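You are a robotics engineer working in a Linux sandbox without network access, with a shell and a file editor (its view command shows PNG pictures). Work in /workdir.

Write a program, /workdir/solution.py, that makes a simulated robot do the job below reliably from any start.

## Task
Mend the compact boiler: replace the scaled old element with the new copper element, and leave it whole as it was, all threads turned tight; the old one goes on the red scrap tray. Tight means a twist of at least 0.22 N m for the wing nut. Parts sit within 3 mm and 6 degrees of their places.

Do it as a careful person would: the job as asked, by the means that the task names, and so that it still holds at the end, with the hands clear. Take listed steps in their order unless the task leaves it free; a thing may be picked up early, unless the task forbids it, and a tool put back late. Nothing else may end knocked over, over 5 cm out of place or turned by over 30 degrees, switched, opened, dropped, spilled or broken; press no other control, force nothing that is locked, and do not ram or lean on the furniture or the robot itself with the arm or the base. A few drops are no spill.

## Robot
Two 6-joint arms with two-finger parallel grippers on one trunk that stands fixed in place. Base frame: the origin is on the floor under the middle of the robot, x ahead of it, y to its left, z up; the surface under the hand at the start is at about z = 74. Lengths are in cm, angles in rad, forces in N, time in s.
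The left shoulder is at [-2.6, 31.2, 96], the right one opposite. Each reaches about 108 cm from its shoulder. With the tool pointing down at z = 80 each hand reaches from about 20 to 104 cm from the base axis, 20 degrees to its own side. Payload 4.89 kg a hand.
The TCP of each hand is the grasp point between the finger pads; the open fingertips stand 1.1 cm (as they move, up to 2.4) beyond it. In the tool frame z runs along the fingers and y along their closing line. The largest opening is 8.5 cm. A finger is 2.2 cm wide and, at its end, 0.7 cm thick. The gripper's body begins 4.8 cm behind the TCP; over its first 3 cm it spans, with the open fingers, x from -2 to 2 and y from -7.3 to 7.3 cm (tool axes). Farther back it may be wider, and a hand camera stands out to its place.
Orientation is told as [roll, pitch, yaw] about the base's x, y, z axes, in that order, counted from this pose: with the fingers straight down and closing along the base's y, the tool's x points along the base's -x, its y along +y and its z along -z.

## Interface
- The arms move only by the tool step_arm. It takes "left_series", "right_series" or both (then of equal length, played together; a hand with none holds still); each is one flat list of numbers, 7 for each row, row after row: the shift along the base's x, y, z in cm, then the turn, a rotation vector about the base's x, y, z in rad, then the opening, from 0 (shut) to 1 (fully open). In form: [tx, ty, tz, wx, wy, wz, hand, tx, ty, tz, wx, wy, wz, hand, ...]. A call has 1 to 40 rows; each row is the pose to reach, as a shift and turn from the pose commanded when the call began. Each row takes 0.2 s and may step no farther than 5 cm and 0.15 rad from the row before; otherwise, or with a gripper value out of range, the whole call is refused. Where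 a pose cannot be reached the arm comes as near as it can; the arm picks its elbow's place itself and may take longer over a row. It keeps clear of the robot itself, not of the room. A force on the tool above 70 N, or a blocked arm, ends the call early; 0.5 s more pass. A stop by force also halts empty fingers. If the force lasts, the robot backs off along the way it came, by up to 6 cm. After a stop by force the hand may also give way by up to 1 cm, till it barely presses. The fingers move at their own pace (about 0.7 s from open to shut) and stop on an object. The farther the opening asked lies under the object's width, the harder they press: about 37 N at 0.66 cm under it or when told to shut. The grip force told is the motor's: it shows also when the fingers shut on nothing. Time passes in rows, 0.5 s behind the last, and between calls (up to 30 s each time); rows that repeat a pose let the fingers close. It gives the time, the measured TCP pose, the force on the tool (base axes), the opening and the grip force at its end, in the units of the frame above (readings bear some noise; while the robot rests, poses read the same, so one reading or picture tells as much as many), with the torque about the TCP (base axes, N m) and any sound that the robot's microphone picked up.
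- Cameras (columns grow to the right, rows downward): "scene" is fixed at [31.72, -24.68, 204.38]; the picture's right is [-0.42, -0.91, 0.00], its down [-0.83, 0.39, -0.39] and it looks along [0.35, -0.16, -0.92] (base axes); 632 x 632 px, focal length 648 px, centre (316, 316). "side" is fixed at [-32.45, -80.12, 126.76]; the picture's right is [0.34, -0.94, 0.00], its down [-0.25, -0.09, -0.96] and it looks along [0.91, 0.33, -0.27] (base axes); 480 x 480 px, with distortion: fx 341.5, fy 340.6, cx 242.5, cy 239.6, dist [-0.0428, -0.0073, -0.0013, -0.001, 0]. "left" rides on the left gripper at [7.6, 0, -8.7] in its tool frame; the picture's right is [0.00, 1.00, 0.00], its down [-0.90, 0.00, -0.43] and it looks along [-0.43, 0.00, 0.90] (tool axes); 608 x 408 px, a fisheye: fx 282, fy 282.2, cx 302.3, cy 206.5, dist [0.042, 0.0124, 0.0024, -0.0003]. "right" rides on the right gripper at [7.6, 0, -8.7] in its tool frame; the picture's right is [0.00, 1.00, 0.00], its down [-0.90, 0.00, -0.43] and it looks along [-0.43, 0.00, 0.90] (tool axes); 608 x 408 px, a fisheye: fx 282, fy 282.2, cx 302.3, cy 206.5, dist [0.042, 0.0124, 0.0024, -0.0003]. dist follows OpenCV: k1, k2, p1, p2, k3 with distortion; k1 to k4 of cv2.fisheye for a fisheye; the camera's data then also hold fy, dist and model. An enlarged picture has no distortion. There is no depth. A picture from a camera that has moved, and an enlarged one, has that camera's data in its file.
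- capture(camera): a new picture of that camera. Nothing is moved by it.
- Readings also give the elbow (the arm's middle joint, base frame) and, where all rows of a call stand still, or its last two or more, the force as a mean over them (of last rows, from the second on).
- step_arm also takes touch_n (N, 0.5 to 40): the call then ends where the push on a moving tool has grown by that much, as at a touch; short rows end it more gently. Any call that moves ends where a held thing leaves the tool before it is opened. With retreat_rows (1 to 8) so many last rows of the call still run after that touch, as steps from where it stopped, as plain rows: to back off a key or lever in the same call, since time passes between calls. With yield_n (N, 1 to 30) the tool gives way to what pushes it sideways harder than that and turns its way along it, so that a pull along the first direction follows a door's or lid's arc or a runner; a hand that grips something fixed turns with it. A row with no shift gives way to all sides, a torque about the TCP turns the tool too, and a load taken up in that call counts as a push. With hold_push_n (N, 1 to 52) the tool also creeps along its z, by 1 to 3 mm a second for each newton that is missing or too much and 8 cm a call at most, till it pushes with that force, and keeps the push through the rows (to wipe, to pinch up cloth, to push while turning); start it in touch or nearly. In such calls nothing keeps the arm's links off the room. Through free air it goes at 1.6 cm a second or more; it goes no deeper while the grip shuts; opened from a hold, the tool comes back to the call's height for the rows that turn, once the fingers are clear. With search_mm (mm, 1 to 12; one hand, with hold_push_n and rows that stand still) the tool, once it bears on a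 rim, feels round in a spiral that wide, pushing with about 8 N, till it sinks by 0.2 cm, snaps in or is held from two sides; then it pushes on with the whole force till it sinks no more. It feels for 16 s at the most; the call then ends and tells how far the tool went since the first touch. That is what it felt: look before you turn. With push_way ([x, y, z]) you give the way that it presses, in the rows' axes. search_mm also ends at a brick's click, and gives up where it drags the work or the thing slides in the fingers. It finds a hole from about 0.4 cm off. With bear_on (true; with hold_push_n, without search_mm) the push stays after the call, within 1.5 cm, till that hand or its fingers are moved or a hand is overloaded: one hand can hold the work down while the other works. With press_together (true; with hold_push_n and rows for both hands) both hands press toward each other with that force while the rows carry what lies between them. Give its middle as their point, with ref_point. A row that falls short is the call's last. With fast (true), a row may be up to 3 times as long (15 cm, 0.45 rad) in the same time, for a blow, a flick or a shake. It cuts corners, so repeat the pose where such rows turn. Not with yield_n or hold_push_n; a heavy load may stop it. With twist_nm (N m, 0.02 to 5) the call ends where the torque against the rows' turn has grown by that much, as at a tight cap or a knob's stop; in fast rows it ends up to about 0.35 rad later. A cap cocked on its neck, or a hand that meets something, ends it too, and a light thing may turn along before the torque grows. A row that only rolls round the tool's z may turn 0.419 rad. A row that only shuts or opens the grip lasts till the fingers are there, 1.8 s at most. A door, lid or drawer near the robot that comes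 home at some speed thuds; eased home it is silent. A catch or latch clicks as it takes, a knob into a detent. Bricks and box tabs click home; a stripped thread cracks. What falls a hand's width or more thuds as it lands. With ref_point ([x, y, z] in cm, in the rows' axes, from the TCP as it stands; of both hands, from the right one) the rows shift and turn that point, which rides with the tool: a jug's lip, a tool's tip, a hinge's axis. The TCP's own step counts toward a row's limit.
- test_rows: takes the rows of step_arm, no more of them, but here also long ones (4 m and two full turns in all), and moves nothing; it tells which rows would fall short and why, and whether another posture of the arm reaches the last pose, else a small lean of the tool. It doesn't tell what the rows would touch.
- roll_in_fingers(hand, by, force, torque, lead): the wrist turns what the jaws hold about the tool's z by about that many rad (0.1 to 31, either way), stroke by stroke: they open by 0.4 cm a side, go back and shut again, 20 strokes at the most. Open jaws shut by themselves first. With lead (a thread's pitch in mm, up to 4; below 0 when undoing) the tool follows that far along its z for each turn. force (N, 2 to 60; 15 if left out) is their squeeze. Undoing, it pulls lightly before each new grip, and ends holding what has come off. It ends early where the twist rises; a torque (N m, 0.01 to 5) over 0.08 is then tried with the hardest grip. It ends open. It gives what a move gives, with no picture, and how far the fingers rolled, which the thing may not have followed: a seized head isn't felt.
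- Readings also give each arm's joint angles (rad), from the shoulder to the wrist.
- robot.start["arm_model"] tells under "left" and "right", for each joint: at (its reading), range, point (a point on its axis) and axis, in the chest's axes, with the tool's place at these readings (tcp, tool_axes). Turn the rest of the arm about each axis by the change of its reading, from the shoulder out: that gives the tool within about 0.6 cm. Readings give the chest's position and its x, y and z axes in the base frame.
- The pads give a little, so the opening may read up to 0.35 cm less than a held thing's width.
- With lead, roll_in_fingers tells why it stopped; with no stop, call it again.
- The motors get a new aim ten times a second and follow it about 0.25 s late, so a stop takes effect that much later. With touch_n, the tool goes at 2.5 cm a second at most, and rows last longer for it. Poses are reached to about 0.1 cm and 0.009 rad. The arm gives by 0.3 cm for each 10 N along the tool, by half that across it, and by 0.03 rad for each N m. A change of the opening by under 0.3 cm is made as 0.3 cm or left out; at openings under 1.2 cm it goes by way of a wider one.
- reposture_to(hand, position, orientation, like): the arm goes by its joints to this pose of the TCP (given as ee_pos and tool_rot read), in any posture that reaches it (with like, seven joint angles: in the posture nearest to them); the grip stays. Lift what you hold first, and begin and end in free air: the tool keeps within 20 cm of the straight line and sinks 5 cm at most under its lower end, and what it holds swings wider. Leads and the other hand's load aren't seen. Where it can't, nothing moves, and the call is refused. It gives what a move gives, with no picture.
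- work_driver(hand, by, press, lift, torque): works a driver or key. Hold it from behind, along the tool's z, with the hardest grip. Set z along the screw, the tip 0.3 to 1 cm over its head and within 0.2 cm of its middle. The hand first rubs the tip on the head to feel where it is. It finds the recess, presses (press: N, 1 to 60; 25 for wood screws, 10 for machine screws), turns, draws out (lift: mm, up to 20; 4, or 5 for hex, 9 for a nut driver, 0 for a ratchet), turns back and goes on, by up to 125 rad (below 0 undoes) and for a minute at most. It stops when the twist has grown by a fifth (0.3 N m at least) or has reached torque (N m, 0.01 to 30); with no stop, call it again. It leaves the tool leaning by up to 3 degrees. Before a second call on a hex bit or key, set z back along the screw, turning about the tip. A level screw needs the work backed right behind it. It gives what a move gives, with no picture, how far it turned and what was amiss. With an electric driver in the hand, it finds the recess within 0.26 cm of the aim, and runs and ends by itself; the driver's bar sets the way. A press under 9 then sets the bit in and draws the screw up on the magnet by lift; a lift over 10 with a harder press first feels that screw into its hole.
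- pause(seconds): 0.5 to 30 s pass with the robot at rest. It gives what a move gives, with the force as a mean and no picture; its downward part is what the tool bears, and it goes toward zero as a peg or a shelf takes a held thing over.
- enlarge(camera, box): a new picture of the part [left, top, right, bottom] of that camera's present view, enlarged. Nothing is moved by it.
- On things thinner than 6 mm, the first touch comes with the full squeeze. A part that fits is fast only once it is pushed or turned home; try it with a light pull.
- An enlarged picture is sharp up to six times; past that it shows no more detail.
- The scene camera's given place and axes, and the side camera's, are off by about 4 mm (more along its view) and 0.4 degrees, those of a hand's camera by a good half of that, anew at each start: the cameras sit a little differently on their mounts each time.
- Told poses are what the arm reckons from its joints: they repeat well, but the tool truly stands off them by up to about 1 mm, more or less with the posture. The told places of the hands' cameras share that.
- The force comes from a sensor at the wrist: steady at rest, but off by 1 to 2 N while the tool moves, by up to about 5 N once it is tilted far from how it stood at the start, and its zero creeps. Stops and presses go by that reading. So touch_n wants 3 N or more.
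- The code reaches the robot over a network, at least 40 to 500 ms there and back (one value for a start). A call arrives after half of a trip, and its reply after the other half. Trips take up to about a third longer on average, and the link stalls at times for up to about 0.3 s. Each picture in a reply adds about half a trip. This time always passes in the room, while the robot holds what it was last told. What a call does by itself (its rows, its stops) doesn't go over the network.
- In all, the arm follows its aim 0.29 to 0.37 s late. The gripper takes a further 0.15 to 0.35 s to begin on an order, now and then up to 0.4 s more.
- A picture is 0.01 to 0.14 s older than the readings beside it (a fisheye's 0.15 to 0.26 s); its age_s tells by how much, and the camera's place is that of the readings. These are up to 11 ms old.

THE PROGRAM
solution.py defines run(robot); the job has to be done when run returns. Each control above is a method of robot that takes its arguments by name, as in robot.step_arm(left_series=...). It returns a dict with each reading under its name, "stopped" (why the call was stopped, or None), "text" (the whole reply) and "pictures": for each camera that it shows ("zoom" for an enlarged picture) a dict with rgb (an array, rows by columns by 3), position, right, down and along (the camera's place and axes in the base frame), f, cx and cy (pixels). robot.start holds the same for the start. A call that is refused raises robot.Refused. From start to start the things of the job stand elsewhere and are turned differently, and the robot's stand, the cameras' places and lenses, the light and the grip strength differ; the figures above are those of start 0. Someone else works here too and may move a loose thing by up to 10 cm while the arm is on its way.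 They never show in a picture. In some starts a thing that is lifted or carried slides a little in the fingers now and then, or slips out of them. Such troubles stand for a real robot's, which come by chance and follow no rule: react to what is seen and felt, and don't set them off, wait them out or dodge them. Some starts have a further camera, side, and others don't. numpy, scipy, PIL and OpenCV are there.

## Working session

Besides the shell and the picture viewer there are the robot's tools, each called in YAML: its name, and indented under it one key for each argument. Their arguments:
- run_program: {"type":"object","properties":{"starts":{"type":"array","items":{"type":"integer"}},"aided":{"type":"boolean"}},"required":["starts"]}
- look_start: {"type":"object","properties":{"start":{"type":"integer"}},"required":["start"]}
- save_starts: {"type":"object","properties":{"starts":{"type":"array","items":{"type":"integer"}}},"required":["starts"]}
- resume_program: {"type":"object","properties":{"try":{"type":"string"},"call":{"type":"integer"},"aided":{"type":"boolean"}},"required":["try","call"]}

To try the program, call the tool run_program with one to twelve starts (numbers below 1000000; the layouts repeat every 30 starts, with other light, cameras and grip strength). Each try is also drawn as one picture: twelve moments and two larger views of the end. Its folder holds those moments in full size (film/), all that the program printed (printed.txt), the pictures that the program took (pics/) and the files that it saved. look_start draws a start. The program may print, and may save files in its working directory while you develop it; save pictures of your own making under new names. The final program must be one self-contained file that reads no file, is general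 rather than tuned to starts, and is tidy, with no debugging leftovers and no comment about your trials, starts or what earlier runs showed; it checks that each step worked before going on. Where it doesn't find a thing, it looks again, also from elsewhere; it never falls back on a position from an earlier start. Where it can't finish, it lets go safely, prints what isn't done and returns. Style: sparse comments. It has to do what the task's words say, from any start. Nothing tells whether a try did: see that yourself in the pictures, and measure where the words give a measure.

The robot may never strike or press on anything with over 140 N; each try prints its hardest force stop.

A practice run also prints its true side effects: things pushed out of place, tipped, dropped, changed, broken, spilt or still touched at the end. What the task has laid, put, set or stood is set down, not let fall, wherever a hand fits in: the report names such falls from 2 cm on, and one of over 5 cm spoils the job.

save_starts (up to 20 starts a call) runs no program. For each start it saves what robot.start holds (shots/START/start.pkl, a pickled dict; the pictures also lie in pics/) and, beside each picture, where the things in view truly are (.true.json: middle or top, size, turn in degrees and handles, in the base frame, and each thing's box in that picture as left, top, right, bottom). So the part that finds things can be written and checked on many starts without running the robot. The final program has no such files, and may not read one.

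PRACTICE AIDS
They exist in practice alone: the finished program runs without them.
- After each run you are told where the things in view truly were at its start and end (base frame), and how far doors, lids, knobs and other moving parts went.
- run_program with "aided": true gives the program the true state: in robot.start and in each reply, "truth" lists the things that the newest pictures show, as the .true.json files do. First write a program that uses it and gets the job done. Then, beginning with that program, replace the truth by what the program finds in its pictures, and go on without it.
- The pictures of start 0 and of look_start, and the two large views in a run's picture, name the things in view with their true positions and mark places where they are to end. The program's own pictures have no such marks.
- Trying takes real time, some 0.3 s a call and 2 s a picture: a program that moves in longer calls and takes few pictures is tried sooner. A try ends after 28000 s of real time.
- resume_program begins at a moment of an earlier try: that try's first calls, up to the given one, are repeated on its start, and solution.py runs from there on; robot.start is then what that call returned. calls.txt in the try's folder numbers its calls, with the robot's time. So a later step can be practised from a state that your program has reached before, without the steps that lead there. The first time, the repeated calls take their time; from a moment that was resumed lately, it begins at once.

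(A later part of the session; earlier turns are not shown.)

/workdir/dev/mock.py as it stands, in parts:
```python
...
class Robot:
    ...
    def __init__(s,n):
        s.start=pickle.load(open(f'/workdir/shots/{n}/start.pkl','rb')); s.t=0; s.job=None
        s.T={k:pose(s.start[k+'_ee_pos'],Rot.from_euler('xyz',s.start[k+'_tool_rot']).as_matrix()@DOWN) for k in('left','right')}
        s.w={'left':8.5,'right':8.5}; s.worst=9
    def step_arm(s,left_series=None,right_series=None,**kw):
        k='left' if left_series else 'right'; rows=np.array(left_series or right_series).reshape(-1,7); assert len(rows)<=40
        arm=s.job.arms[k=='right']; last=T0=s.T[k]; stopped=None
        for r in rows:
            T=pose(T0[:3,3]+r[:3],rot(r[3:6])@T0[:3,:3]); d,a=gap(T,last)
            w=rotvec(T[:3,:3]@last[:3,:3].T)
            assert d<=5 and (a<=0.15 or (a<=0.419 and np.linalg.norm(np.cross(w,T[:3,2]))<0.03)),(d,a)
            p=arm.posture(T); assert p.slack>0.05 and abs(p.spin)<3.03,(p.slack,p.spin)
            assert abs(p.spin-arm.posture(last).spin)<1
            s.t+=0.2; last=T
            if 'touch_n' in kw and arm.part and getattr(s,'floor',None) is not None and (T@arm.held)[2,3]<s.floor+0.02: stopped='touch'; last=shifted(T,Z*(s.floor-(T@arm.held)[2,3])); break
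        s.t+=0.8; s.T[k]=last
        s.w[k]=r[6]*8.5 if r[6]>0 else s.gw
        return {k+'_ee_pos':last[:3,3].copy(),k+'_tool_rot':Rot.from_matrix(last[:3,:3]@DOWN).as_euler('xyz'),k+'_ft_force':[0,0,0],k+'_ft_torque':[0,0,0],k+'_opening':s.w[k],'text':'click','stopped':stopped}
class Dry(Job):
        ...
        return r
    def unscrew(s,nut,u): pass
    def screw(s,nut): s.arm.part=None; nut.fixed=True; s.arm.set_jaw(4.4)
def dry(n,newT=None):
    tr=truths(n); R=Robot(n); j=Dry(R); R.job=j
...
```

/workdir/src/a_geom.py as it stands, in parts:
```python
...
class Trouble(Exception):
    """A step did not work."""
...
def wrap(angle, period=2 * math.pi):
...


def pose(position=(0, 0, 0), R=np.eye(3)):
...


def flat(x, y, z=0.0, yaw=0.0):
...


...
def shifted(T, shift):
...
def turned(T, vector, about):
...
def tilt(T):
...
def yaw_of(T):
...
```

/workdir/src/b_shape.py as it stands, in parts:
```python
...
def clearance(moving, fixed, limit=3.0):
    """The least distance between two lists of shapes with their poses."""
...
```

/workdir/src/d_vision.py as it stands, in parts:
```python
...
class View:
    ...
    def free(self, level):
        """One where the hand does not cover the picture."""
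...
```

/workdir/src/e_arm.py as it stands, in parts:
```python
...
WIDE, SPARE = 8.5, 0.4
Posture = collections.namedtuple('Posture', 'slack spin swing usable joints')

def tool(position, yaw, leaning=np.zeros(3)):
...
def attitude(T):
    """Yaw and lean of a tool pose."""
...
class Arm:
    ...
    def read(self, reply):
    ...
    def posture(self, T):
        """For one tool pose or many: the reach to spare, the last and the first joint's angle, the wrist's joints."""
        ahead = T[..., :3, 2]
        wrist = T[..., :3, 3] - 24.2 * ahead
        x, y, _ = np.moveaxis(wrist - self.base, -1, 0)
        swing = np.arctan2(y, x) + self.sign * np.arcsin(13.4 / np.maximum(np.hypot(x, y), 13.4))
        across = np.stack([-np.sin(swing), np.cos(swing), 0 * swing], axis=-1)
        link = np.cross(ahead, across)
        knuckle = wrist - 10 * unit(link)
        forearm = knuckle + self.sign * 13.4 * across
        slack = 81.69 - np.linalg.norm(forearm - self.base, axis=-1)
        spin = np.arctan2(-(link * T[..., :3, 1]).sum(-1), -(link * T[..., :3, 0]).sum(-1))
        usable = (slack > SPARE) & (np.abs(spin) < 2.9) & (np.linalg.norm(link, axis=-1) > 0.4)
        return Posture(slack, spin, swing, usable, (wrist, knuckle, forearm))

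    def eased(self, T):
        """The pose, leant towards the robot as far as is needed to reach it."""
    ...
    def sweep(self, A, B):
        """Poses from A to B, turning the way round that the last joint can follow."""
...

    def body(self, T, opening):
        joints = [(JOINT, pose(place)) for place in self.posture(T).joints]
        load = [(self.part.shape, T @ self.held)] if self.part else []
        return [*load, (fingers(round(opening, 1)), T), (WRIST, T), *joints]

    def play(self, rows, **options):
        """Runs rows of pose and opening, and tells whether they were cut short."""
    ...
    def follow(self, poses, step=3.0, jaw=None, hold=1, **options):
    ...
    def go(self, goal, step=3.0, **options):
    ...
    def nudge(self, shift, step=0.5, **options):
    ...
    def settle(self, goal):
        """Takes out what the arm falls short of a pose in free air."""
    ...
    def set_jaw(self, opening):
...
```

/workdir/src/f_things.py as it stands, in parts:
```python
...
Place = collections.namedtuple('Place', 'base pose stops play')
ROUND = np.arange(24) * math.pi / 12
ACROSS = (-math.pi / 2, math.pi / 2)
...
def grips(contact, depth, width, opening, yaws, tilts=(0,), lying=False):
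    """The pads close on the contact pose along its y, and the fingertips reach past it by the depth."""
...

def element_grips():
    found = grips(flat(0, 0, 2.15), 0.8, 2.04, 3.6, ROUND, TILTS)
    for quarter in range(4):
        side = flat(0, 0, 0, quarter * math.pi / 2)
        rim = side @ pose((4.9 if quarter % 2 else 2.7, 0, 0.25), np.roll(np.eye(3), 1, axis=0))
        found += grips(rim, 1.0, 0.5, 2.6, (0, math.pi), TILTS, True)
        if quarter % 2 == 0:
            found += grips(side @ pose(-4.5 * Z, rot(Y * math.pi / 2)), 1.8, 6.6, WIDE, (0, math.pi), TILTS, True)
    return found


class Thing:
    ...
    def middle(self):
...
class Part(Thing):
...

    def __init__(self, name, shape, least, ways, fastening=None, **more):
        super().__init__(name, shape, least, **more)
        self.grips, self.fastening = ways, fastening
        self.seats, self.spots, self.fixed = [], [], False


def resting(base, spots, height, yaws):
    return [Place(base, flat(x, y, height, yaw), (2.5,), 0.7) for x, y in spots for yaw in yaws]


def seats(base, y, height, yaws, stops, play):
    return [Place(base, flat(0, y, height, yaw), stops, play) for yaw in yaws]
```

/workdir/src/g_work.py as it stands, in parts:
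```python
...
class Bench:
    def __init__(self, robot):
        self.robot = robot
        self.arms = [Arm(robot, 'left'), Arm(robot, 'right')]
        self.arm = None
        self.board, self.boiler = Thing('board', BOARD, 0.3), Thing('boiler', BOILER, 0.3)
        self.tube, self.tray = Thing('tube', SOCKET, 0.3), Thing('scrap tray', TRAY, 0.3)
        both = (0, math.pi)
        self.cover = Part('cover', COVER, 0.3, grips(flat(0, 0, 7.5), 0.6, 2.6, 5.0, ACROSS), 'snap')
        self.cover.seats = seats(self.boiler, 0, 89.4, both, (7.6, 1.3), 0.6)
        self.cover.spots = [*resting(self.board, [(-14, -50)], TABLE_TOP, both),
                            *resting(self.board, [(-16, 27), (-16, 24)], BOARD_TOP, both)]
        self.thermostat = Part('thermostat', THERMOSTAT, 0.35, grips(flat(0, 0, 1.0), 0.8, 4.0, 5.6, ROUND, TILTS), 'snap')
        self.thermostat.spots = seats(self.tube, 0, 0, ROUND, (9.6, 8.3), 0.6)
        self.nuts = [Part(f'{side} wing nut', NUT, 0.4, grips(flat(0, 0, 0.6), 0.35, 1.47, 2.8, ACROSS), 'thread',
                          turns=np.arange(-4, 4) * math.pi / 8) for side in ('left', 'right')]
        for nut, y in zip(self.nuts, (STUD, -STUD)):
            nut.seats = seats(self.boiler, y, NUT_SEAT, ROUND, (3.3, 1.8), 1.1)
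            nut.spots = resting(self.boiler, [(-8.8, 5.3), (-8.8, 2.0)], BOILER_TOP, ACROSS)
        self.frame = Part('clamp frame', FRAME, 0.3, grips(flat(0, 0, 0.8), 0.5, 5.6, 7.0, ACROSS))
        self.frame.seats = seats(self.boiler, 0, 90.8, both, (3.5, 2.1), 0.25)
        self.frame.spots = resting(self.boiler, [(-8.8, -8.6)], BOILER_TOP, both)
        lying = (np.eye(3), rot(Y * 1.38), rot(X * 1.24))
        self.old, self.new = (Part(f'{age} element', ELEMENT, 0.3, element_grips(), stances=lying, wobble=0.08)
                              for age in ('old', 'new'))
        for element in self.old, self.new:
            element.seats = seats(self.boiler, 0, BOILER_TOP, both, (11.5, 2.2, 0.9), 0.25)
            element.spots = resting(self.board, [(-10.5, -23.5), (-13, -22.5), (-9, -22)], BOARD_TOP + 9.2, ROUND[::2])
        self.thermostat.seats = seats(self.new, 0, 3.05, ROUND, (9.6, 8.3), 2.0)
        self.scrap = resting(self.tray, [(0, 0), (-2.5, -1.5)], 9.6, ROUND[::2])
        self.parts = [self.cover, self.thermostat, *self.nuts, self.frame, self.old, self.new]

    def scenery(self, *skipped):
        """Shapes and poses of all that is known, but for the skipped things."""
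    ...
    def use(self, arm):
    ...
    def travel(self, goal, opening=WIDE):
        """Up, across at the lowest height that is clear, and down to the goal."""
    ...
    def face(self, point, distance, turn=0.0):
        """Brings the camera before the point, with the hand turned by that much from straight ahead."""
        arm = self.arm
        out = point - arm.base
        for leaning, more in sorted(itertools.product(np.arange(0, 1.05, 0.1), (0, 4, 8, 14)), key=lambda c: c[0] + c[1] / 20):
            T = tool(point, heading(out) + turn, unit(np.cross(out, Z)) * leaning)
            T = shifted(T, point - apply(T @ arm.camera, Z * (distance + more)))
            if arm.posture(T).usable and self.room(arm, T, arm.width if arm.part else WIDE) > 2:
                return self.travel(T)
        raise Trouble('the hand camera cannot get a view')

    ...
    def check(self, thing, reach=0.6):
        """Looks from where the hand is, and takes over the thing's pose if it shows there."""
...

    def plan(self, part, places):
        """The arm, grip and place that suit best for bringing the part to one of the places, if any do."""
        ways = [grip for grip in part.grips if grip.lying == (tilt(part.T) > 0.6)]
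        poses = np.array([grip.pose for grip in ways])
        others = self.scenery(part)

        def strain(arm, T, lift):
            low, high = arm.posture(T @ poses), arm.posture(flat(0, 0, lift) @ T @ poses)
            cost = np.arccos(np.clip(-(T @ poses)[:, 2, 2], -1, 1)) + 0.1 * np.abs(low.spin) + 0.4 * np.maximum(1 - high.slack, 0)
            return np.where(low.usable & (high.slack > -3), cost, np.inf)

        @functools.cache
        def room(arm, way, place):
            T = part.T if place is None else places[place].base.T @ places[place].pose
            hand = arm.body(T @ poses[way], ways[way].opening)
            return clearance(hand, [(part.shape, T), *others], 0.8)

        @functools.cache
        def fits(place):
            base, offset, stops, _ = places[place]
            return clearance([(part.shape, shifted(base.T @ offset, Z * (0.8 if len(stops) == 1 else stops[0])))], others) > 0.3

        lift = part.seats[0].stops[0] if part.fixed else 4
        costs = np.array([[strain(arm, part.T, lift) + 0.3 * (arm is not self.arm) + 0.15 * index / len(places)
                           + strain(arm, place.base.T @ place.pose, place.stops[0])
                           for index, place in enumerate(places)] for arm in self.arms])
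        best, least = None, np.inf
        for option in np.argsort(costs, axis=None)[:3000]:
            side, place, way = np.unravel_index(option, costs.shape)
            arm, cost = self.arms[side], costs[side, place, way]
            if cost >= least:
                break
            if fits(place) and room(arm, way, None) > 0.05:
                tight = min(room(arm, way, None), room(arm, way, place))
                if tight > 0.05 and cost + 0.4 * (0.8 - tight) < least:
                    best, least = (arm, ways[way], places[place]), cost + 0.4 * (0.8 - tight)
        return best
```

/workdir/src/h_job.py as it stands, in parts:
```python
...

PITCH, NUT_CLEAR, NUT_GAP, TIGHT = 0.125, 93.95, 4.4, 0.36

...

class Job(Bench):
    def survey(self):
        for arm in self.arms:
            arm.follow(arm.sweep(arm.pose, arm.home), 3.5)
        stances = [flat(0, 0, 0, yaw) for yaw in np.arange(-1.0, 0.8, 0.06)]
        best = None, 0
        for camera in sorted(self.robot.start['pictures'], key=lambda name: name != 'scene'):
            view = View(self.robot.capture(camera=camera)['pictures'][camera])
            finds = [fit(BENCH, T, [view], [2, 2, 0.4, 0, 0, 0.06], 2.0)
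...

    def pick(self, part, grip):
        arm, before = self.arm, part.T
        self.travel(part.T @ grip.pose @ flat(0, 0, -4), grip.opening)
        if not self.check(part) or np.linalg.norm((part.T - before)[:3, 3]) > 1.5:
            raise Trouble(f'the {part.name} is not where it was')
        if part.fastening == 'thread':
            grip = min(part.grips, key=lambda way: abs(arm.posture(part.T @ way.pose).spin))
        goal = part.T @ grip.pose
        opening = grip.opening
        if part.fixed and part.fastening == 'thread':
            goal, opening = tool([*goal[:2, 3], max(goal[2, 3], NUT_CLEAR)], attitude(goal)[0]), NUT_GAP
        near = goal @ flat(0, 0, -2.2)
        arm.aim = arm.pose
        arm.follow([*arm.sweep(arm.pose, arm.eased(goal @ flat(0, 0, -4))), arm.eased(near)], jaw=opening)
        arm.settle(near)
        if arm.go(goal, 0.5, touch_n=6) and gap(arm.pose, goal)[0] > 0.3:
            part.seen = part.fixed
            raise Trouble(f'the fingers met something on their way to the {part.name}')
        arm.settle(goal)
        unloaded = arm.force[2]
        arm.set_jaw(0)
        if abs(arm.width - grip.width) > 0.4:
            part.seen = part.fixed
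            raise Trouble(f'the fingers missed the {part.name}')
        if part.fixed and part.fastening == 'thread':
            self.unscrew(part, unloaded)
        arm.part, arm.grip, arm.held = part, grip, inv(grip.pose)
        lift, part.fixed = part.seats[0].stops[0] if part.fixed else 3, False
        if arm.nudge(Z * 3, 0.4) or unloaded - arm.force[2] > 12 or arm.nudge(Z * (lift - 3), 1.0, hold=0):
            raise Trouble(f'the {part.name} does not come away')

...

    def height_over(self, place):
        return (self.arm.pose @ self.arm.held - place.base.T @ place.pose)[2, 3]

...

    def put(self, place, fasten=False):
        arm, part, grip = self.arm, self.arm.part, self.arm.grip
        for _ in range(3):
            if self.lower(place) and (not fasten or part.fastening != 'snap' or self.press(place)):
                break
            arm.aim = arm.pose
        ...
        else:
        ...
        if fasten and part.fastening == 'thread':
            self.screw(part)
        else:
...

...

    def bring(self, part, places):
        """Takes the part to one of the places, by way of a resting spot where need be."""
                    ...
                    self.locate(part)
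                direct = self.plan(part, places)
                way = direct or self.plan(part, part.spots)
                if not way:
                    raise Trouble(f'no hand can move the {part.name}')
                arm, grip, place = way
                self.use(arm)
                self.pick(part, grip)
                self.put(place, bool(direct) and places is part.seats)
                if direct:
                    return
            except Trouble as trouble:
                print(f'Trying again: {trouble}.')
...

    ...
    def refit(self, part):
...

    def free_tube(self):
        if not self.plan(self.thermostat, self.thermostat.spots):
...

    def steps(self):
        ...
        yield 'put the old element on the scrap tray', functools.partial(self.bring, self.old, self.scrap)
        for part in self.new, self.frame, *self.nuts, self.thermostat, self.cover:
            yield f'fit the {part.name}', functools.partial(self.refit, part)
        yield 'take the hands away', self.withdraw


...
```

```bash
cd /workdir && python - <<'E'
def sub(path,a,b):
    s=open(path).read(); assert s.count(a)==1,(path,a,s.count(a)); open(path,'w').write(s.replace(a,b))
p='src/g_work.py'; s=open(p).read()
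i=s.index('    def plan(self, part, places):')
s=s[:i]+'''    def plan(self, part, places):
        """The arm, grip and place that suit best for bringing the part to one of the places, if any do."""
        held = self.arm.part is part
        arms = [self.arm] if held else self.arms
        ways = [self.arm.grip._replace(pose=inv(self.arm.held))] if held else \\
            [grip for grip in part.grips if grip.lying == (tilt(part.T) > 0.6)]
        poses = np.array([grip.pose for grip in ways])
        goals = [place.base.T @ place.pose for place in places]
        others = self.scenery(part)

        def strain(arm, T, lift):
            low, high = arm.posture(T @ poses), arm.posture(flat(0, 0, lift) @ T @ poses)
            leaning = np.arccos(np.clip(-(T @ poses)[:, 2, 2], -1, 1))
            cost = leaning + 0.1 * np.abs(low.spin) + 0.4 * np.maximum(1 - high.slack, 0)
            return np.where(low.usable & (high.slack > -3), cost, np.inf)

        @functools.cache
        def room(arm, way, place):
            T = part.T if place is None else goals[place]
            hand = arm.body(T @ poses[way], ways[way].opening, False)
            return clearance(hand, others if held else [(part.shape, T), *others], 0.8)

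        @functools.cache
        def fits(place):
            stops = places[place].stops
            return clearance([(part.shape, shifted(goals[place], Z * (stops[0] if stops[1:] else 0.8)))], others) > 0.3

        costs = np.array([[strain(arm, goals[index], place.stops[0]) + 0.15 * index / len(places) + 0.3 * (arm is not self.arm)
                           + (0 if held else strain(arm, part.T, part.lift()))
                           for index, place in enumerate(places)] for arm in arms])
        best, least = None, np.inf
        for option in np.argsort(costs, axis=None)[:3000]:
            side, place, way = np.unravel_index(option, costs.shape)
            arm, cost = arms[side], costs[side, place, way]
            if cost >= least:
                break
            tight = 0.8 if held else room(arm, way, None)
            if tight > 0.05 and fits(place):
                tight = min(tight, room(arm, way, place))
                if tight > (-0.1 if held else 0.05) and cost + 0.4 * (0.8 - tight) < least:
                    best, least = (arm, ways[way], places[place]), cost + 0.4 * (0.8 - tight)
        return best
'''
open(p,'w').write(s)
sub('src/e_arm.py','''    def body(self, T, opening):
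        joints = [(JOINT, pose(place)) for place in self.posture(T).joints]
        load = [(self.part.shape, T @ self.held)] if self.part else []''','''    def body(self, T, opening, loaded=True):
        joints = [(JOINT, pose(place)) for place in self.posture(T).joints]
        load = [(self.part.shape, T @ self.held)] if self.part and loaded else []''')
sub('src/f_things.py','''        self.seats, self.spots, self.fixed = [], [], False
''','''        self.seats, self.spots, self.fixed = [], [], False

    def lift(self):
        """How far it has to rise straight up to be free."""
        sunk = [place.stops[0] for place in self.seats + self.spots
                if place.stops[1:] and np.linalg.norm((place.base.T @ place.pose - self.T)[:3, 3]) < 1.5]
        return max([3.0, *sunk])
''')
sub('src/h_job.py','''        lift, part.fixed = part.seats[0].stops[0] if part.fixed else 3, False
''','''        lift, part.fixed = max(3.0, lift), False
''')
sub('src/h_job.py','''        arm, before = self.arm, part.T
''','''        arm, before, lift = self.arm, part.T, part.lift()
''')
sub('src/h_job.py','''        lift, part.fixed = max(3.0, lift), False
''','''        part.fixed = False
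''')
sub('src/h_job.py','''                direct = self.plan(part, places)
                way = direct or self.plan(part, part.spots)
                if not way:
                    raise Trouble(f'no hand can move the {part.name}')
                arm, grip, place = way
                self.use(arm)
                self.pick(part, grip)
                self.put(place, bool(direct) and places is part.seats)
                if direct:
                    return
''','''                arm, grip, _ = self.way(part, places)
                self.use(arm)
                self.pick(part, grip)
                place = self.way(part, places)[2]
                self.put(place)
                if any(place is wanted for wanted in places):
                    return
''')
sub('src/h_job.py','''    def bring(self, part, places):''','''    def way(self, part, places):
        way = self.plan(part, places) or self.plan(part, part.spots)
        if not way:
            raise Trouble(f'no hand can move the {part.name}')
        return way

    def bring(self, part, places):''')
sub('src/h_job.py','''    def put(self, place, fasten=False):
        arm, part, grip = self.arm, self.arm.part, self.arm.grip
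''','''    def put(self, place):
        arm, part, grip = self.arm, self.arm.part, self.arm.grip
        fasten = any(place is seat for seat in part.seats)
''')
# the thermostat's seat is the element that is in the boiler
sub('src/g_work.py','''        self.thermostat.seats = seats(self.new, 0, 3.05, ROUND, (9.6, 8.3), 2.0)
''','''        self.thermostat.seats = seats(self.old, 0, 3.05, ROUND, (9.6, 8.3), 2.0)
''')
sub('src/h_job.py','''    def free_tube(self):''','''    def renew(self):
        self.refit(self.new)
        self.thermostat.seats = [seat._replace(base=self.new) for seat in self.thermostat.seats]

    def free_tube(self):''')
sub('src/h_job.py','''        for part in self.new, self.frame, *self.nuts, self.thermostat, self.cover:
''','''        yield 'fit the new element', self.renew
        for part in self.frame, *self.nuts, self.thermostat, self.cover:
''')
E
python dev/mock.py 8 0 2 2>&1 | tail -70
```

```text
layout 8 new at [  9.127 -28.036  84.4  ]
   cover           left  pick lean 0.00 spin  1.65 slack 11.7 | put (-16.0,27.0) lean 0.00 spin  1.21 slack 33.7 w 2.6
   thermostat      left  pick lean 0.00 spin -0.18 slack 12.8 | put (-10.2,-33.1) lean 0.00 spin  0.27 slack  9.3 w 4.0
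   left wing nut   left  pick lean 0.00 spin  1.55 slack 14.9 | put (-8.8,5.3) lean 0.00 spin  0.01 slack 23.1 w 1.47
   right wing nut  left  pick lean 0.00 spin  1.75 slack 11.1 | put (-8.8,2.0) lean 0.00 spin  0.06 slack 22.3 w 1.47
   clamp frame     left  pick lean 0.00 spin -1.49 slack 13.6 | put (-8.8,-8.6) lean 0.00 spin -1.35 slack 19.1 w 5.6
   old element     left  pick lean 0.00 spin -0.97 slack 13.3 | put (0.0,26.5) lean 0.00 spin -0.28 slack 17.0 w 2.04
   new element     left  pick lean 0.30 spin  0.03 slack  3.6 | put (0.0,0.0) lean 0.30 spin  0.93 slack 17.5 w 2.04
   clamp frame     left  pick lean 0.00 spin -1.35 slack 19.1 | put (0.0,0.0) lean 0.00 spin -1.49 slack 13.6 w 5.6
   left wing nut   left  pick lean 0.00 spin  0.01 slack 23.1 | put (-0.0,7.8) lean 0.00 spin -0.02 slack 14.9 w 1.47
   right wing nut  left  pick lean 0.00 spin  0.06 slack 22.3 | put (0.0,-7.8) lean 0.00 spin -0.08 slack 11.1 w 1.47
   thermostat      left  pick lean 0.00 spin  0.01 slack  9.3 | put (0.0,0.0) lean 0.00 spin  0.08 slack 12.8 w 4.0
   cover           left  pick lean 0.00 spin  1.21 slack 33.7 | put (0.0,0.0) lean 0.00 spin  1.65 slack 11.7 w 2.6
   ok sim 359s cpu 1.7s
layout 0 new at [  9.892 -27.377  84.4  ]
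   cover           right pick lean 0.00 spin  0.99 slack 11.9 | put (-16.0,27.0) lean 0.00 spin  0.61 slack  3.7 w 2.6
   thermostat      right pick lean 0.00 spin -0.05 slack 13.0 | put (-10.2,-33.1) lean 0.00 spin  0.41 slack 42.3 w 4.0
   left wing nut   right pick lean 0.00 spin  0.91 slack  8.3 | put (-8.8,5.3) lean 0.00 spin -0.71 slack 15.9 w 1.47
   right wing nut  right pick lean 0.00 spin  1.09 slack 18.5 | put (-8.8,2.0) lean 0.00 spin -0.67 slack 18.4 w 1.47
   clamp frame     right pick lean 0.00 spin  0.99 slack 13.9 | put (-8.8,-8.6) lean 0.00 spin  1.03 slack 25.9 w 5.6
   old element     right pick lean 0.15 spin  0.49 slack 17.5 | put (-2.5,25.0) lean 0.15 spin  0.23 slack  1.9 w 2.04
   new element     right pick lean 0.00 spin  0.08 slack 21.3 | put (0.0,0.0) lean 0.00 spin  0.47 slack 13.6 w 2.04
   clamp frame     right pick lean 0.00 spin  1.03 slack 25.9 | put (0.0,0.0) lean 0.00 spin  0.99 slack 13.9 w 5.6
   left wing nut   right pick lean 0.00 spin -0.71 slack 15.9 | put (0.0,7.8) lean 0.00 spin  0.91 slack  8.3 w 1.47
   right wing nut  right pick lean 0.00 spin -0.67 slack 18.4 | put (-0.0,-7.8) lean 0.00 spin  1.09 slack 18.5 w 1.47
   thermostat      right pick lean 0.00 spin  0.14 slack 42.3 | put (0.0,0.0) lean 0.00 spin -0.05 slack 13.0 w 4.0
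   cover           right pick lean 0.00 spin  0.61 slack  3.7 | put (0.0,0.0) lean 0.00 spin  0.99 slack 11.9 w 2.6
   ok sim 352s cpu 1.6s
layout 2 new at [ 12.446 -27.5    78.733]
   cover           right pick lean 0.00 spin  1.01 slack  1.1 | put (-14.0,-50.0) lean 0.00 spin  1.69 slack 39.9 w 2.6
   thermostat      right pick lean 0.15 spin -0.31 slack  5.8 | put (-10.2,-33.1) lean 0.15 spin  0.08 slack 34.9 w 4.0
   left wing nut   left  pick lean 0.00 spin  1.61 slack  3.6 | put (-8.8,5.3) lean 0.00 spin  0.08 slack 11.6 w 1.47
   right wing nut  right pick lean 0.00 spin  1.09 slack  7.4 | put (-8.8,2.0) lean 0.00 spin -0.64 slack  7.7 w 1.47
   clamp frame     right pick lean 0.00 spin  1.01 slack  2.8 | put (-8.8,-8.6) lean 0.00 spin  1.04 slack 14.9 w 5.6
   old element     left  pick lean 0.15 spin -0.68 slack  5.3 | put (0.0,26.5) lean 0.15 spin  0.08 slack 10.5 w 2.04
   new element     right pick lean 0.19 spin  1.36 slack 13.4 | put (-10.5,-23.5) lean 1.57 spin  1.57 slack 35.5 w 0.5
   new element     right pick lean 0.15 spin  0.74 slack 29.7 | put (0.0,0.0) lean 0.15 spin  0.50 slack  6.4 w 2.04
   clamp frame     right pick lean 0.00 spin  1.04 slack 14.9 | put (0.0,0.0) lean 0.00 spin  1.01 slack  2.8 w 5.6
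   left wing nut   left  pick lean 0.00 spin  0.08 slack 11.6 | put (0.0,7.8) lean 0.00 spin  0.04 slack  3.6 w 1.47
   right wing nut  right pick lean 0.00 spin -0.64 slack  7.7 | put (-0.0,-7.8) lean 0.00 spin  1.09 slack  7.4 w 1.47
   thermostat      right pick lean 0.15 spin  0.08 slack 34.9 | put (0.0,0.0) lean 0.15 spin -0.04 slack  6.1 w 4.0
   cover           right pick lean 0.00 spin  1.69 slack 39.9 | put (0.0,0.0) lean 0.00 spin  1.01 slack  1.1 w 2.6
   ok sim 455s cpu 2.2s
```

```bash
cd /workdir && python - <<'E'
def sub(path,a,b):
    s=open(path).read(); assert s.count(a)==1,(path,a,s.count(a)); open(path,'w').write(s.replace(a,b))
sub('src/g_work.py','''            stops = places[place].stops
            return clearance([(part.shape, shifted(goals[place], Z * (stops[0] if stops[1:] else 0.8)))], others) > 0.3
''','''            sunk = places[place].stops[1:]
            path = [(part.shape, shifted(goals[place], Z * height)) for height in ((0, 3, 6) if sunk else (0.8,))]
            return clearance(path, loose if sunk else others) > 0.4
''')
sub('src/g_work.py','''        others = self.scenery(part)

        def strain''','''        others = self.scenery(part)
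        loose = [(other.shape, other.T) for other in self.parts if other is not part and not other.fixed]

        def strain''')
E
python dev/mock.py 1 3 4 5 6 7 9 10 11 12 13 14 2>&1 | grep -v "lean 0.00.*lean 0.00.*w [15]" | cut -c1-140
```

```text
layout 1 new at [  7.406 -26.824  84.4  ]
   cover           left  pick lean 0.00 spin -1.42 slack  3.6 | put (-16.0,27.0) lean 0.00 spin  1.34 slack 27.1 w 2.6
   thermostat      left  pick lean 0.15 spin -0.12 slack  8.7 | put (-10.2,-33.1) lean 0.15 spin  0.30 slack  3.5 w 4.0
   old element     left  pick lean 0.00 spin -0.90 slack  5.1 | put (-0.0,26.5) lean 0.00 spin -0.18 slack 10.4 w 2.04
   new element     left  pick lean 0.60 spin -0.13 slack  2.9 | put (0.0,0.0) lean 0.60 spin -0.66 slack 18.6 w 2.04
   thermostat      left  pick lean 0.15 spin  0.03 slack  3.8 | put (0.0,0.0) lean 0.15 spin -0.12 slack  8.7 w 4.0
   cover           left  pick lean 0.00 spin  1.34 slack 27.1 | put (0.0,0.0) lean 0.00 spin -1.42 slack  3.6 w 2.6
   ok sim 361s cpu 1.6s
layout 3 new at [  9.145 -28.113  84.4  ]
   cover           right pick lean 0.00 spin  1.15 slack  5.8 | put (-16.0,27.0) lean 0.00 spin  0.78 slack  2.3 w 2.6
   thermostat      right pick lean 0.00 spin -0.16 slack  6.8 | put (-10.2,-33.1) lean 0.00 spin  0.28 slack 31.7 w 4.0
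   old element     right pick lean 0.30 spin  0.39 slack 15.3 | put (-2.5,25.0) lean 0.30 spin  0.11 slack  2.4 w 2.04
   new element     right pick lean 0.00 spin -1.13 slack 11.4 | put (0.0,0.0) lean 0.00 spin  1.41 slack  7.3 w 2.04
   thermostat      right pick lean 0.00 spin  0.02 slack 31.7 | put (0.0,0.0) lean 0.00 spin -0.16 slack  6.8 w 4.0
   cover           right pick lean 0.00 spin  0.78 slack  2.3 | put (0.0,0.0) lean 0.00 spin  1.15 slack  5.8 w 2.6
   ok sim 356s cpu 1.7s
layout 4 new at [ -5.333 -27.803  84.4  ]
   cover           left  pick lean 0.00 spin -1.38 slack  6.9 | put (-16.0,27.0) lean 0.00 spin  1.37 slack 31.8 w 2.6
   thermostat      left  pick lean 0.15 spin -0.07 slack 12.0 | put (-10.2,-33.1) lean 0.15 spin  0.89 slack  3.6 w 4.0
   old element     left  pick lean 0.00 spin -0.86 slack  8.4 | put (-0.0,26.5) lean 0.00 spin -0.15 slack 14.9 w 2.04
   new element     left  pick lean 0.00 spin -0.30 slack  0.9 | put (0.0,0.0) lean 0.00 spin -0.86 slack  8.4 w 2.04
   thermostat      left  pick lean 0.15 spin  0.08 slack  5.4 | put (0.0,0.0) lean 0.15 spin -0.07 slack 12.0 w 4.0
   cover           left  pick lean 0.00 spin  1.37 slack 31.8 | put (0.0,0.0) lean 0.00 spin -1.38 slack  6.9 w 2.6
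   ok sim 358s cpu 1.5s
layout 5 new at [ 10.245 -29.761  84.4  ]
   cover           left  pick lean 0.00 spin  1.67 slack  5.3 | put (-16.0,27.0) lean 0.00 spin  1.28 slack 27.7 w 2.6
   thermostat      left  pick lean 0.00 spin -0.16 slack  6.3 | put (-10.2,-33.1) lean 0.00 spin  0.25 slack  2.9 w 4.0
   old element     left  pick lean 0.00 spin -0.94 slack  6.8 | put (0.0,26.5) lean 0.00 spin -0.23 slack 11.0 w 2.04
   new element     left  pick lean 0.60 spin -0.11 slack  1.6 | put (0.0,0.0) lean 0.60 spin -0.72 slack 20.2 w 2.04
   thermostat      left  pick lean 0.00 spin -0.01 slack  2.9 | put (0.0,0.0) lean 0.00 spin -0.16 slack  6.3 w 4.0
   cover           left  pick lean 0.00 spin  1.28 slack 27.7 | put (0.0,0.0) lean 0.00 spin  1.67 slack  5.3 w 2.6
   ok sim 356s cpu 1.5s
layout 6 new at [  6.355 -27.634  84.4  ]
   cover           left  pick lean 0.00 spin -1.34 slack  9.8 | put (-16.0,27.0) lean 0.00 spin  1.39 slack 35.8 w 2.6
   thermostat      left  pick lean 0.00 spin -0.30 slack 10.9 | put (-10.2,-33.1) lean 0.00 spin  0.13 slack  3.0 w 4.0
   old element     left  pick lean 0.00 spin -0.82 slack 11.4 | put (0.0,26.5) lean 0.00 spin -0.13 slack 18.9 w 2.04
   new element     left  pick lean 0.30 spin -0.20 slack  1.6 | put (0.0,0.0) lean 0.30 spin -0.87 slack 17.9 w 2.04
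   thermostat      left  pick lean 0.00 spin  0.13 slack  3.0 | put (0.0,0.0) lean 0.00 spin -0.03 slack 10.9 w 4.0
   cover           left  pick lean 0.00 spin  1.39 slack 35.8 | put (0.0,0.0) lean 0.00 spin -1.34 slack  9.8 w 2.6
   ok sim 359s cpu 1.5s
layout 7 new at [ 10.407 -27.913  84.4  ]
   cover           left  pick lean 0.00 spin -1.38 slack  4.5 | put (-16.0,27.0) lean 0.00 spin  1.38 slack 29.2 w 2.6
   thermostat      left  pick lean 0.15 spin -0.35 slack  9.6 | put (-10.2,-33.1) lean 0.15 spin  0.07 slack  3.4 w 4.0
   old element     left  pick lean 0.00 spin -0.86 slack  6.0 | put (0.0,26.5) lean 0.00 spin -0.14 slack 12.4 w 2.04
   new element     right pick lean 0.60 spin -0.20 slack  4.4 | put (0.0,0.0) lean 0.60 spin  0.34 slack  2.5 w 2.04
   thermostat      left  pick lean 0.15 spin  0.07 slack  3.4 | put (0.0,0.0) lean 0.15 spin -0.08 slack  9.6 w 4.0
   cover           left  pick lean 0.00 spin  1.38 slack 29.2 | put (0.0,0.0) lean 0.00 spin -1.38 slack  4.5 w 2.6
   ok sim 397s cpu 1.7s
layout 9 new at [ 10.993 -27.227  84.4  ]
   cover           right pick lean 0.00 spin  0.95 slack  7.5 | put (-14.0,-50.0) lean 0.00 spin -1.42 slack 48.5 w 2.6
   thermostat      right pick lean 0.00 spin -0.09 slack  8.5 | put (-10.2,-33.1) lean 0.00 spin  0.31 slack 38.7 w 4.0
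   old element     right pick lean 0.45 spin  0.45 slack 20.5 | put (0.0,26.5) lean 0.45 spin  0.21 slack  1.4 w 2.04
   new element     right pick lean 0.00 spin -0.33 slack 16.8 | put (0.0,0.0) lean 0.00 spin  1.48 slack  9.0 w 2.04
   thermostat      right pick lean 0.00 spin  0.05 slack 38.7 | put (0.0,0.0) lean 0.00 spin -0.09 slack  8.5 w 4.0
   cover           right pick lean 0.00 spin -1.42 slack 48.5 | put (0.0,0.0) lean 0.00 spin  0.95 slack  7.5 w 2.6
   ok sim 360s cpu 1.7s
layout 10 new at [ -5.102 -26.938  84.4  ]
   cover           right pick lean 0.00 spin  1.03 slack  4.5 | put (-14.0,-50.0) lean 0.00 spin -1.38 slack 41.9 w 2.6
   thermostat      right pick lean 0.00 spin -0.02 slack  5.5 | put (-10.2,-33.1) lean 0.00 spin  0.65 slack 33.7 w 4.0
   old element     right pick lean 0.45 spin  0.26 slack 17.8 | put (-2.5,25.0) lean 0.45 spin  0.01 slack  2.3 w 2.04
   new element     right pick lean 0.00 spin -0.31 slack 26.1 | put (0.0,0.0) lean 0.00 spin  0.51 slack  6.0 w 2.04
   thermostat      right pick lean 0.00 spin  0.13 slack 33.7 | put (0.0,0.0) lean 0.00 spin -0.02 slack  5.5 w 4.0
   cover           right pick lean 0.00 spin -1.38 slack 41.9 | put (0.0,0.0) lean 0.00 spin  1.03 slack  4.5 w 2.6
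   ok sim 410s cpu 1.8s
layout 11 new at [  6.314 -26.438  84.4  ]
   cover           left  pick lean 0.00 spin  1.57 slack  1.7 | put (-16.0,27.0) lean 0.00 spin  1.18 slack 20.8 w 2.6
   thermostat      left  pick lean 0.15 spin -0.00 slack  6.7 | put (-10.2,-33.1) lean 0.15 spin  0.41 slack  6.6 w 4.0
   old element     left  pick lean 0.15 spin -1.09 slack  5.6 | put (0.0,26.5) lean 0.15 spin  0.22 slack  8.2 w 2.04
   new element     left  pick lean 0.45 spin -0.35 slack  2.3 | put (0.0,0.0) lean 0.45 spin  0.83 slack 10.1 w 2.04
   thermostat      left  pick lean 0.15 spin  0.14 slack  7.0 | put (0.0,0.0) lean 0.15 spin -0.00 slack  6.7 w 4.0
   cover           left  pick lean 0.00 spin  1.18 slack 20.8 | put (0.0,0.0) lean 0.00 spin  1.57 slack  1.7 w 2.6
   ok sim 361s cpu 1.7s
layout 12 new at [ 11.391 -29.136  84.4  ]
   cover           left  pick lean 0.00 spin -1.30 slack  6.7 | put (-16.0,27.0) lean 0.00 spin -1.67 slack 33.6 w 2.6
   thermostat      left  pick lean 0.15 spin -0.53 slack 11.6 | put (-10.2,-33.1) lean 0.15 spin -0.12 slack  2.8 w 4.0
   old element     left  pick lean 0.00 spin -0.77 slack  8.2 | put (0.0,26.5) lean 0.00 spin -0.07 slack 16.8 w 2.04
   new element     right pick lean 0.30 spin -0.61 slack  5.3 | put (0.0,0.0) lean 0.30 spin  0.66 slack  4.6 w 2.04
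   thermostat      left  pick lean 0.15 spin -0.12 slack  2.8 | put (0.0,-0.0) lean 0.15 spin  0.01 slack 11.8 w 4.0
   cover           left  pick lean 0.00 spin -1.67 slack 33.6 | put (0.0,0.0) lean 0.00 spin -1.30 slack  6.7 w 2.6
   ok sim 388s cpu 1.7s
layout 13 new at [ -7.645 -28.715  84.4  ]
   cover           right pick lean 0.00 spin  0.91 slack  3.4 | put (-14.0,-50.0) lean 0.00 spin  1.60 slack 46.6 w 2.6
   new element     right pick lean 0.00 spin -0.85 slack 30.5 | put (-10.5,-23.5) lean 0.00 spin  0.06 slack 29.7 w 2.04
   thermostat      right pick lean 0.00 spin -0.14 slack  4.4 | put (-10.2,-33.1) lean 0.00 spin  0.22 slack 35.6 w 4.0
Trying again: no hand can move the left wing nut.
Trying again: no hand can move the left wing nut.
Trying again: no hand can move the left wing nut.
Trying again: no hand can move the left wing nut.
Trying again: no hand can move the left wing nut.
Trying again: no hand can move the left wing nut.
   FAIL take the left wing nut off the left wing nut could not be brought to its place
layout 14 new at [ -6.108 -27.992  84.4  ]
   cover           left  pick lean 0.00 spin  1.57 slack  6.2 | put (-16.0,27.0) lean 0.00 spin  1.16 slack 25.6 w 2.6
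   new element     left  pick lean 0.00 spin  0.67 slack  5.7 | put (-10.5,-23.5) lean 0.00 spin -0.21 slack 11.6 w 2.04
   thermostat      left  pick lean 0.00 spin -0.26 slack  7.2 | put (-10.2,-33.1) lean 0.00 spin  0.16 slack  6.9 w 4.0
   old element     left  pick lean 0.00 spin -1.05 slack  7.7 | put (0.0,26.5) lean 0.00 spin  0.20 slack  9.2 w 2.04
   new element     left  pick lean 0.00 spin -0.47 slack 11.6 | put (0.0,0.0) lean 0.00 spin  0.79 slack  7.7 w 2.04
   thermostat      left  pick lean 0.00 spin -0.10 slack  6.9 | put (0.0,0.0) lean 0.00 spin  0.00 slack  7.2 w 4.0
   cover           left  pick lean 0.00 spin  1.16 slack 25.6 | put (0.0,0.0) lean 0.00 spin  1.57 slack  6.2 w 2.6
   ok sim 379s cpu 2.3s
```

```bash
cd /workdir && python - <<'E'
def sub(path,a,b):
    s=open(path).read(); assert s.count(a)==1,(path,a,s.count(a)); open(path,'w').write(s.replace(a,b))
sub('src/e_arm.py',"usable = (slack > SPARE) & (np.abs(spin) < 2.9) & (np.linalg.norm(link, axis=-1) > 0.4)\n        return Posture(slack, spin, swing, usable, (wrist, knuckle, forearm))",
 "free = (np.abs(spin) < 2.9) & (np.linalg.norm(link, axis=-1) > 0.4)\n        return Posture(slack, spin, swing, free, (wrist, knuckle, forearm))\n\n    def reaches(self, T):\n        posture = self.posture(T)\n        return posture.free and posture.slack > 0.5 * SPARE")
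sub('src/e_arm.py',"'slack spin swing usable joints'","'slack spin swing free joints'")
sub('src/g_work.py',"if arm.posture(T).usable and","if arm.reaches(T) and")
sub('src/g_work.py',"""            cost = leaning + 0.1 * np.abs(low.spin) + 0.4 * np.maximum(1 - high.slack, 0)
            return np.where(low.usable & (high.slack > -3), cost, np.inf)""","""            cost = leaning + 0.1 * np.abs(low.spin) + 0.4 * np.maximum(1 - high.slack, 0)
            return np.where(low.free & (high.slack > -part.sway), cost, np.inf)""")
sub('src/f_things.py',"""    def __init__(self, name, shape, least, ways, fastening=None, **more):
        super().__init__(name, shape, least, **more)
        self.grips, self.fastening = ways, fastening
""","""    def __init__(self, name, shape, least, ways, fastening=None, sway=0.0, **more):
        super().__init__(name, shape, least, **more)
        self.grips, self.fastening, self.sway = ways, fastening, sway
""")
sub('src/g_work.py',"0.6, 2.6, 5.0, ACROSS), 'snap')","0.6, 2.6, 5.0, ACROSS), 'snap', sway=4.5)")
sub('src/g_work.py',"0.5, 5.6, 7.0, ACROSS))","0.5, 5.6, 7.0, ACROSS), sway=3.0)")
sub('src/g_work.py',"""grips(flat(0, 0, 0.6), 0.35, 1.47, 2.8, ACROSS), 'thread',
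                          turns""","""nut_grips(), 'thread',
                          turns""")
sub('src/f_things.py',"def element_grips():","""def nut_grips():
    return [grip for angle in (0, -0.1, 0.1, -0.2, 0.2)
            for grip in grips(flat(0, 0, 0.6 + abs(angle)), 0.35, 1.47, NUT_GAP, ACROSS, (angle,))]


def element_grips():""")
sub('src/f_things.py',"ROUND = np","NUT_GAP = 2.8\nROUND = np")
p='src/h_job.py'; s=open(p).read()
i=s.index('PITCH, NUT_CLEAR'); j=s.index('class Job(Bench)')
s=s[:i]+'''PITCH, TIGHT = 0.125, 0.36
FIRST_SPIN, LAST_SPIN = 2.85, 2.85 - math.pi


class Spanner:
    """Rows that work a wing nut by its hub, told by the last joint's angle. The hand leans where the nut is far off."""

    def __init__(self, arm, T):
        self.arm = arm
        self.leaning = attitude(arm.eased(tool([*T[:2, 3], NUT_SEAT + 3.8], 0)))[1]
        self.base = T[:3, 3].copy()
        self.straight = arm.posture(tool(self.base + 2.6 * Z, 0, self.leaning)).swing
        self.wings = yaw_of(T) + math.pi / 2 - self.straight

    def nut(self, spin):
        return flat(*self.base, self.straight + spin - math.pi / 2)

    def at(self, spin, lift=0.0):
        hub = self.base + Z * (0.6 + 1.2 * np.linalg.norm(self.leaning) + lift)
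        return self.arm.eased(tool(hub, self.straight + spin, self.leaning) @ flat(0, 0, -2.0))

    def roll(self, first, last, jaw, lift=0.0, step=0.4):
        spins = np.linspace(first, last, max(1, math.ceil(abs(last - first) / step)) + 1)
        return [(self.at(spin, lift), jaw) for spin in spins[1:]]

    def stroke(self, first, last, step):
        self.base[2] = max(self.base[2] + PITCH * (last - first) / (2 * math.pi), NUT_SEAT)
        return self.roll(first, last, 0, step=step)

    def regrip(self, first, last):
        """Lets go, turns the hand above the wings, and takes the hub again."""
        rise = [(self.at(first, lift), NUT_GAP) for lift in (0, 1.5, 2.2)]
        sink = [(self.at(last, lift), NUT_GAP) for lift in (2.2, 0.7, 0, 0, 0)]
        return [(self.at(first), 0), *rise, *self.roll(first, last, NUT_GAP, 2.2), *sink, (self.at(last), 0)]


'''+s[j:]
i=s.index('    def pick(self, part, grip):'); j=s.index('    def height_over')
s=s[:i]+'''    def close_on(self, part, goal, width):
        """Goes down round the part and shuts the fingers; gives the force reading from before."""
        arm = self.arm
        arm.aim = arm.pose
        arm.go(goal @ flat(0, 0, -2.2))
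        arm.settle(goal @ flat(0, 0, -2.2))
        if arm.go(goal, 0.5, touch_n=6) and gap(arm.pose, goal)[0] > 0.3:
            part.seen = part.fixed
            raise Trouble(f'the fingers met something on their way to the {part.name}')
        arm.settle(goal)
        unloaded = arm.force[2]
        arm.set_jaw(0)
        if abs(arm.width - width) > 0.4:
            part.seen = part.fixed
            raise Trouble(f'the fingers missed the {part.name}')
        return unloaded

    def pick(self, part, grip):
        arm, before, lift = self.arm, part.T, part.lift()
        self.travel(part.T @ grip.pose @ flat(0, 0, -4), grip.opening)
        if not self.check(part) or np.any(np.greater(gap(before, part.T), (1.5, 0.3))):
            raise Trouble(f'the {part.name} is not where it was')
        unloaded = self.close_on(part, part.T @ grip.pose, grip.width)
        arm.part, arm.grip, arm.held, part.fixed = part, grip, inv(grip.pose), False
        if arm.nudge(Z * 3, 0.4) or unloaded - arm.force[2] > 12 or lift > 3 and arm.nudge(Z * (lift - 3), 1.0):
            raise Trouble(f'the {part.name} does not come away')

    def unscrew(self, nut):
        """Half turns, each with a light pull at its end, till the nut comes away."""
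        over = tool(nut.middle() + 3 * Z, 0)
        self.use(max(self.arms, key=lambda arm: min(arm.posture(over).slack, 1) + 0.3 * (arm is self.arm)))
        arm = self.arm
        self.travel(Spanner(arm, nut.T).at(0, 4), NUT_GAP)
        if not self.check(nut):
            raise Trouble(f'the {nut.name} is not seen on its stud')
        spanner = Spanner(arm, nut.T)
        first, last = (spanner.wings + FIRST_SPIN) % math.pi - FIRST_SPIN, -LAST_SPIN
        arm.play(spanner.roll(0, first, NUT_GAP, 4))
        unloaded = self.close_on(nut, spanner.at(first), nut.grips[0].width)
        arm.aim = spanner.at(first)
        rows = spanner.stroke(first, last, 0.2)
        for _ in range(26):
            stopped = arm.play(rows + [(spanner.at(last, 0.4), 0)] * 3)
            nut.T = spanner.nut(last)
            if stopped or abs(arm.width - nut.grips[0].width) > 0.5:
                break
            if unloaded - arm.force[2] < 3:
                held = inv(spanner.at(last)) @ nut.T
                if not arm.nudge(Z * 0.7, 0.2, touch_n=5):
                    arm.part, arm.grip, arm.held, nut.fixed = nut, nut.grips[0], held, False
                    arm.nudge(Z * 2, 0.5)
                    return
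                arm.aim = shifted(arm.pose, Z * (unloaded - arm.force[2]) / 17)
            rows = spanner.regrip(last, -FIRST_SPIN) + spanner.stroke(-FIRST_SPIN, last, 0.4)
        raise Trouble(f'the {nut.name} does not come off')

    def screw(self, nut, place):
        """Turns the nut that rests on its stud down and tight."""
        arm = self.arm
        stud = (place.base.T @ place.pose)[:3, 3]
        arm.nudge(-0.2 * Z)
        start = [turned(arm.aim, -Z * angle, stud) for angle in np.arange(0, math.pi, 0.14)]
        arm.follow([arm.aim, *itertools.takewhile(arm.reaches, start)])
        T = arm.pose @ arm.held
        nut.T = flat(*stud[:2], T[2, 3], yaw_of(T))
        arm.part, nut.fixed = None, True
        arm.set_jaw(NUT_GAP)
        spanner = Spanner(arm, nut.T)
        first = (spanner.wings - LAST_SPIN) % math.pi + LAST_SPIN
        arm.nudge(2.4 * Z, 1.2, hold=0)
        arm.aim = arm.pose
        arm.follow(arm.sweep(arm.pose, spanner.at(first, 2.2)))
        unloaded = arm.torque[2]
        self.close_on(nut, spanner.at(first), nut.grips[0].width)
        arm.aim = spanner.at(first)
        for count in range(24):
            last = LAST_SPIN
            if arm.play(spanner.stroke(first, last, 0.4 if count < 8 else 0.2), twist_nm=0.12):
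                last = wrap(attitude(arm.pose)[0] - spanner.straight)
                while last > -2.7 and arm.torque[2] - unloaded < TIGHT:
                    last -= 0.1
                    arm.play([(spanner.at(last), 0)])
            nut.T = spanner.nut(last)
            if arm.torque[2] - unloaded >= TIGHT:
                nut.T[2, 3] = NUT_SEAT
                return arm.set_jaw(NUT_GAP)
            first = last + math.pi
            arm.play(spanner.regrip(last, first))
        raise Trouble(f'the {nut.name} does not get tight')

'''+s[j:]
s=s.replace("self.screw(part)","self.screw(part, place)")
s=s.replace('''                arm, grip, _ = self.way(part, places)
                self.use(arm)
                self.pick(part, grip)
''','''                if part.fixed and part.fastening == 'thread':
                    self.unscrew(part)
                else:
                    arm, grip, _ = self.way(part, places)
                    self.use(arm)
                    self.pick(part, grip)
''')
open(p,'w').write(s)
p='dev/mock.py'; s=open(p).read()
s=s.replace('''    def unscrew(s,nut,u): pass
    def screw(s,nut): s.arm.part=None; nut.fixed=True; s.arm.set_jaw(4.4)
''','''    def unscrew(s,nut):
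        s.robot.gw=1.47; s.robot.floor=None; s.robot.pulls=4; super().unscrew(nut); s.p0=s.arm.posture(s.arm.pose); s.l0=np.linalg.norm(attitude(s.arm.pose)[1])
    def screw(s,nut,place): s.robot.turns=3; super().screw(nut,place); s.robot.tq=0
''')
s=s.replace('''        s.t+=0.8; s.T[k]=last
''','''        s.t+=0.8; s.T[k]=last; fz=0
        if getattr(s,'pulls',0)>0 and len(rows)>4 and r[6]==0: s.pulls-=1; fz=-6
        if 'twist_nm' in kw:
            s.turns-=1
            if s.turns==0: stopped='twist'; s.tq=0.15
        elif s.tq: s.tq+=0.09
''').replace("k+'_ft_force':[0,0,0],k+'_ft_torque':[0,0,0]","k+'_ft_force':[0,0,fz],k+'_ft_torque':[0,0,s.tq]").replace("s.worst=9","s.tq=0")
open(p,'w').write(s)
E
python dev/mock.py 13 2 0 1 3 4 5 6 7 8 9 10 11 12 14 2>&1 | awk '/layout/{n++} n<=1||/ok|FAIL|Trying|Error|line/' | cut -c1-140
```

```text
layout 13 new at [ -7.645 -28.715  84.4  ]
   cover           right pick lean 0.00 spin  0.91 slack  3.4 | put (-14.0,-50.0) lean 0.00 spin  1.60 slack 46.6 w 2.6
   new element     right pick lean 0.00 spin -0.85 slack 30.5 | put (-10.5,-23.5) lean 0.00 spin  0.06 slack 29.7 w 2.04
   thermostat      right pick lean 0.00 spin -0.14 slack  4.4 | put (-10.2,-33.1) lean 0.00 spin  0.22 slack 35.6 w 4.0
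   left wing nut   right pick lean 0.08 spin  0.29 slack  0.5 | put (-8.8,5.3) lean 0.06 spin -0.80 slack  7.4 w 1.47
   right wing nut  right pick lean 0.00 spin  0.29 slack  9.2 | put (-8.8,2.0) lean 0.00 spin -0.75 slack  9.2 w 1.47
   clamp frame     right pick lean 0.00 spin  0.91 slack  5.2 | put (-8.8,-8.6) lean 0.00 spin  0.93 slack 17.2 w 5.6
   old element     right pick lean 0.60 spin  0.12 slack 20.0 | put (-2.5,25.0) lean 0.60 spin -0.09 slack  1.8 w 2.04
   new element     right pick lean 0.00 spin  0.06 slack 29.7 | put (0.0,0.0) lean 0.00 spin -1.71 slack  4.9 w 2.04
   clamp frame     right pick lean 0.00 spin  0.93 slack 17.2 | put (0.0,0.0) lean 0.00 spin  0.91 slack  5.2 w 5.6
   left wing nut   right pick lean 0.10 spin -0.80 slack  8.3 | put (0.0,7.8) lean 0.10 spin  0.06 slack  2.0 w 1.47
   right wing nut  right pick lean 0.00 spin -0.75 slack  9.2 | put (-0.0,-7.8) lean 0.00 spin  0.99 slack 10.3 w 1.47
   thermostat      right pick lean 0.00 spin -0.04 slack 35.6 | put (0.0,0.0) lean 0.00 spin -0.14 slack  4.4 w 4.0
   cover           right pick lean 0.00 spin  1.60 slack 46.6 | put (0.0,0.0) lean 0.00 spin  0.91 slack  3.4 w 2.6
   ok sim 509s cpu 2.1s
   ok sim 573s cpu 2.1s
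   ok sim 483s cpu 1.7s
   ok sim 485s cpu 1.8s
   ok sim 486s cpu 1.8s
   ok sim 481s cpu 1.9s
   ok sim 479s cpu 1.8s
   ok sim 480s cpu 2.0s
   ok sim 520s cpu 1.9s
   ok sim 482s cpu 1.7s
   ok sim 491s cpu 1.8s
   ok sim 517s cpu 1.9s
   ok sim 485s cpu 1.7s
   ok sim 509s cpu 1.7s
   ok sim 501s cpu 2.2s
```

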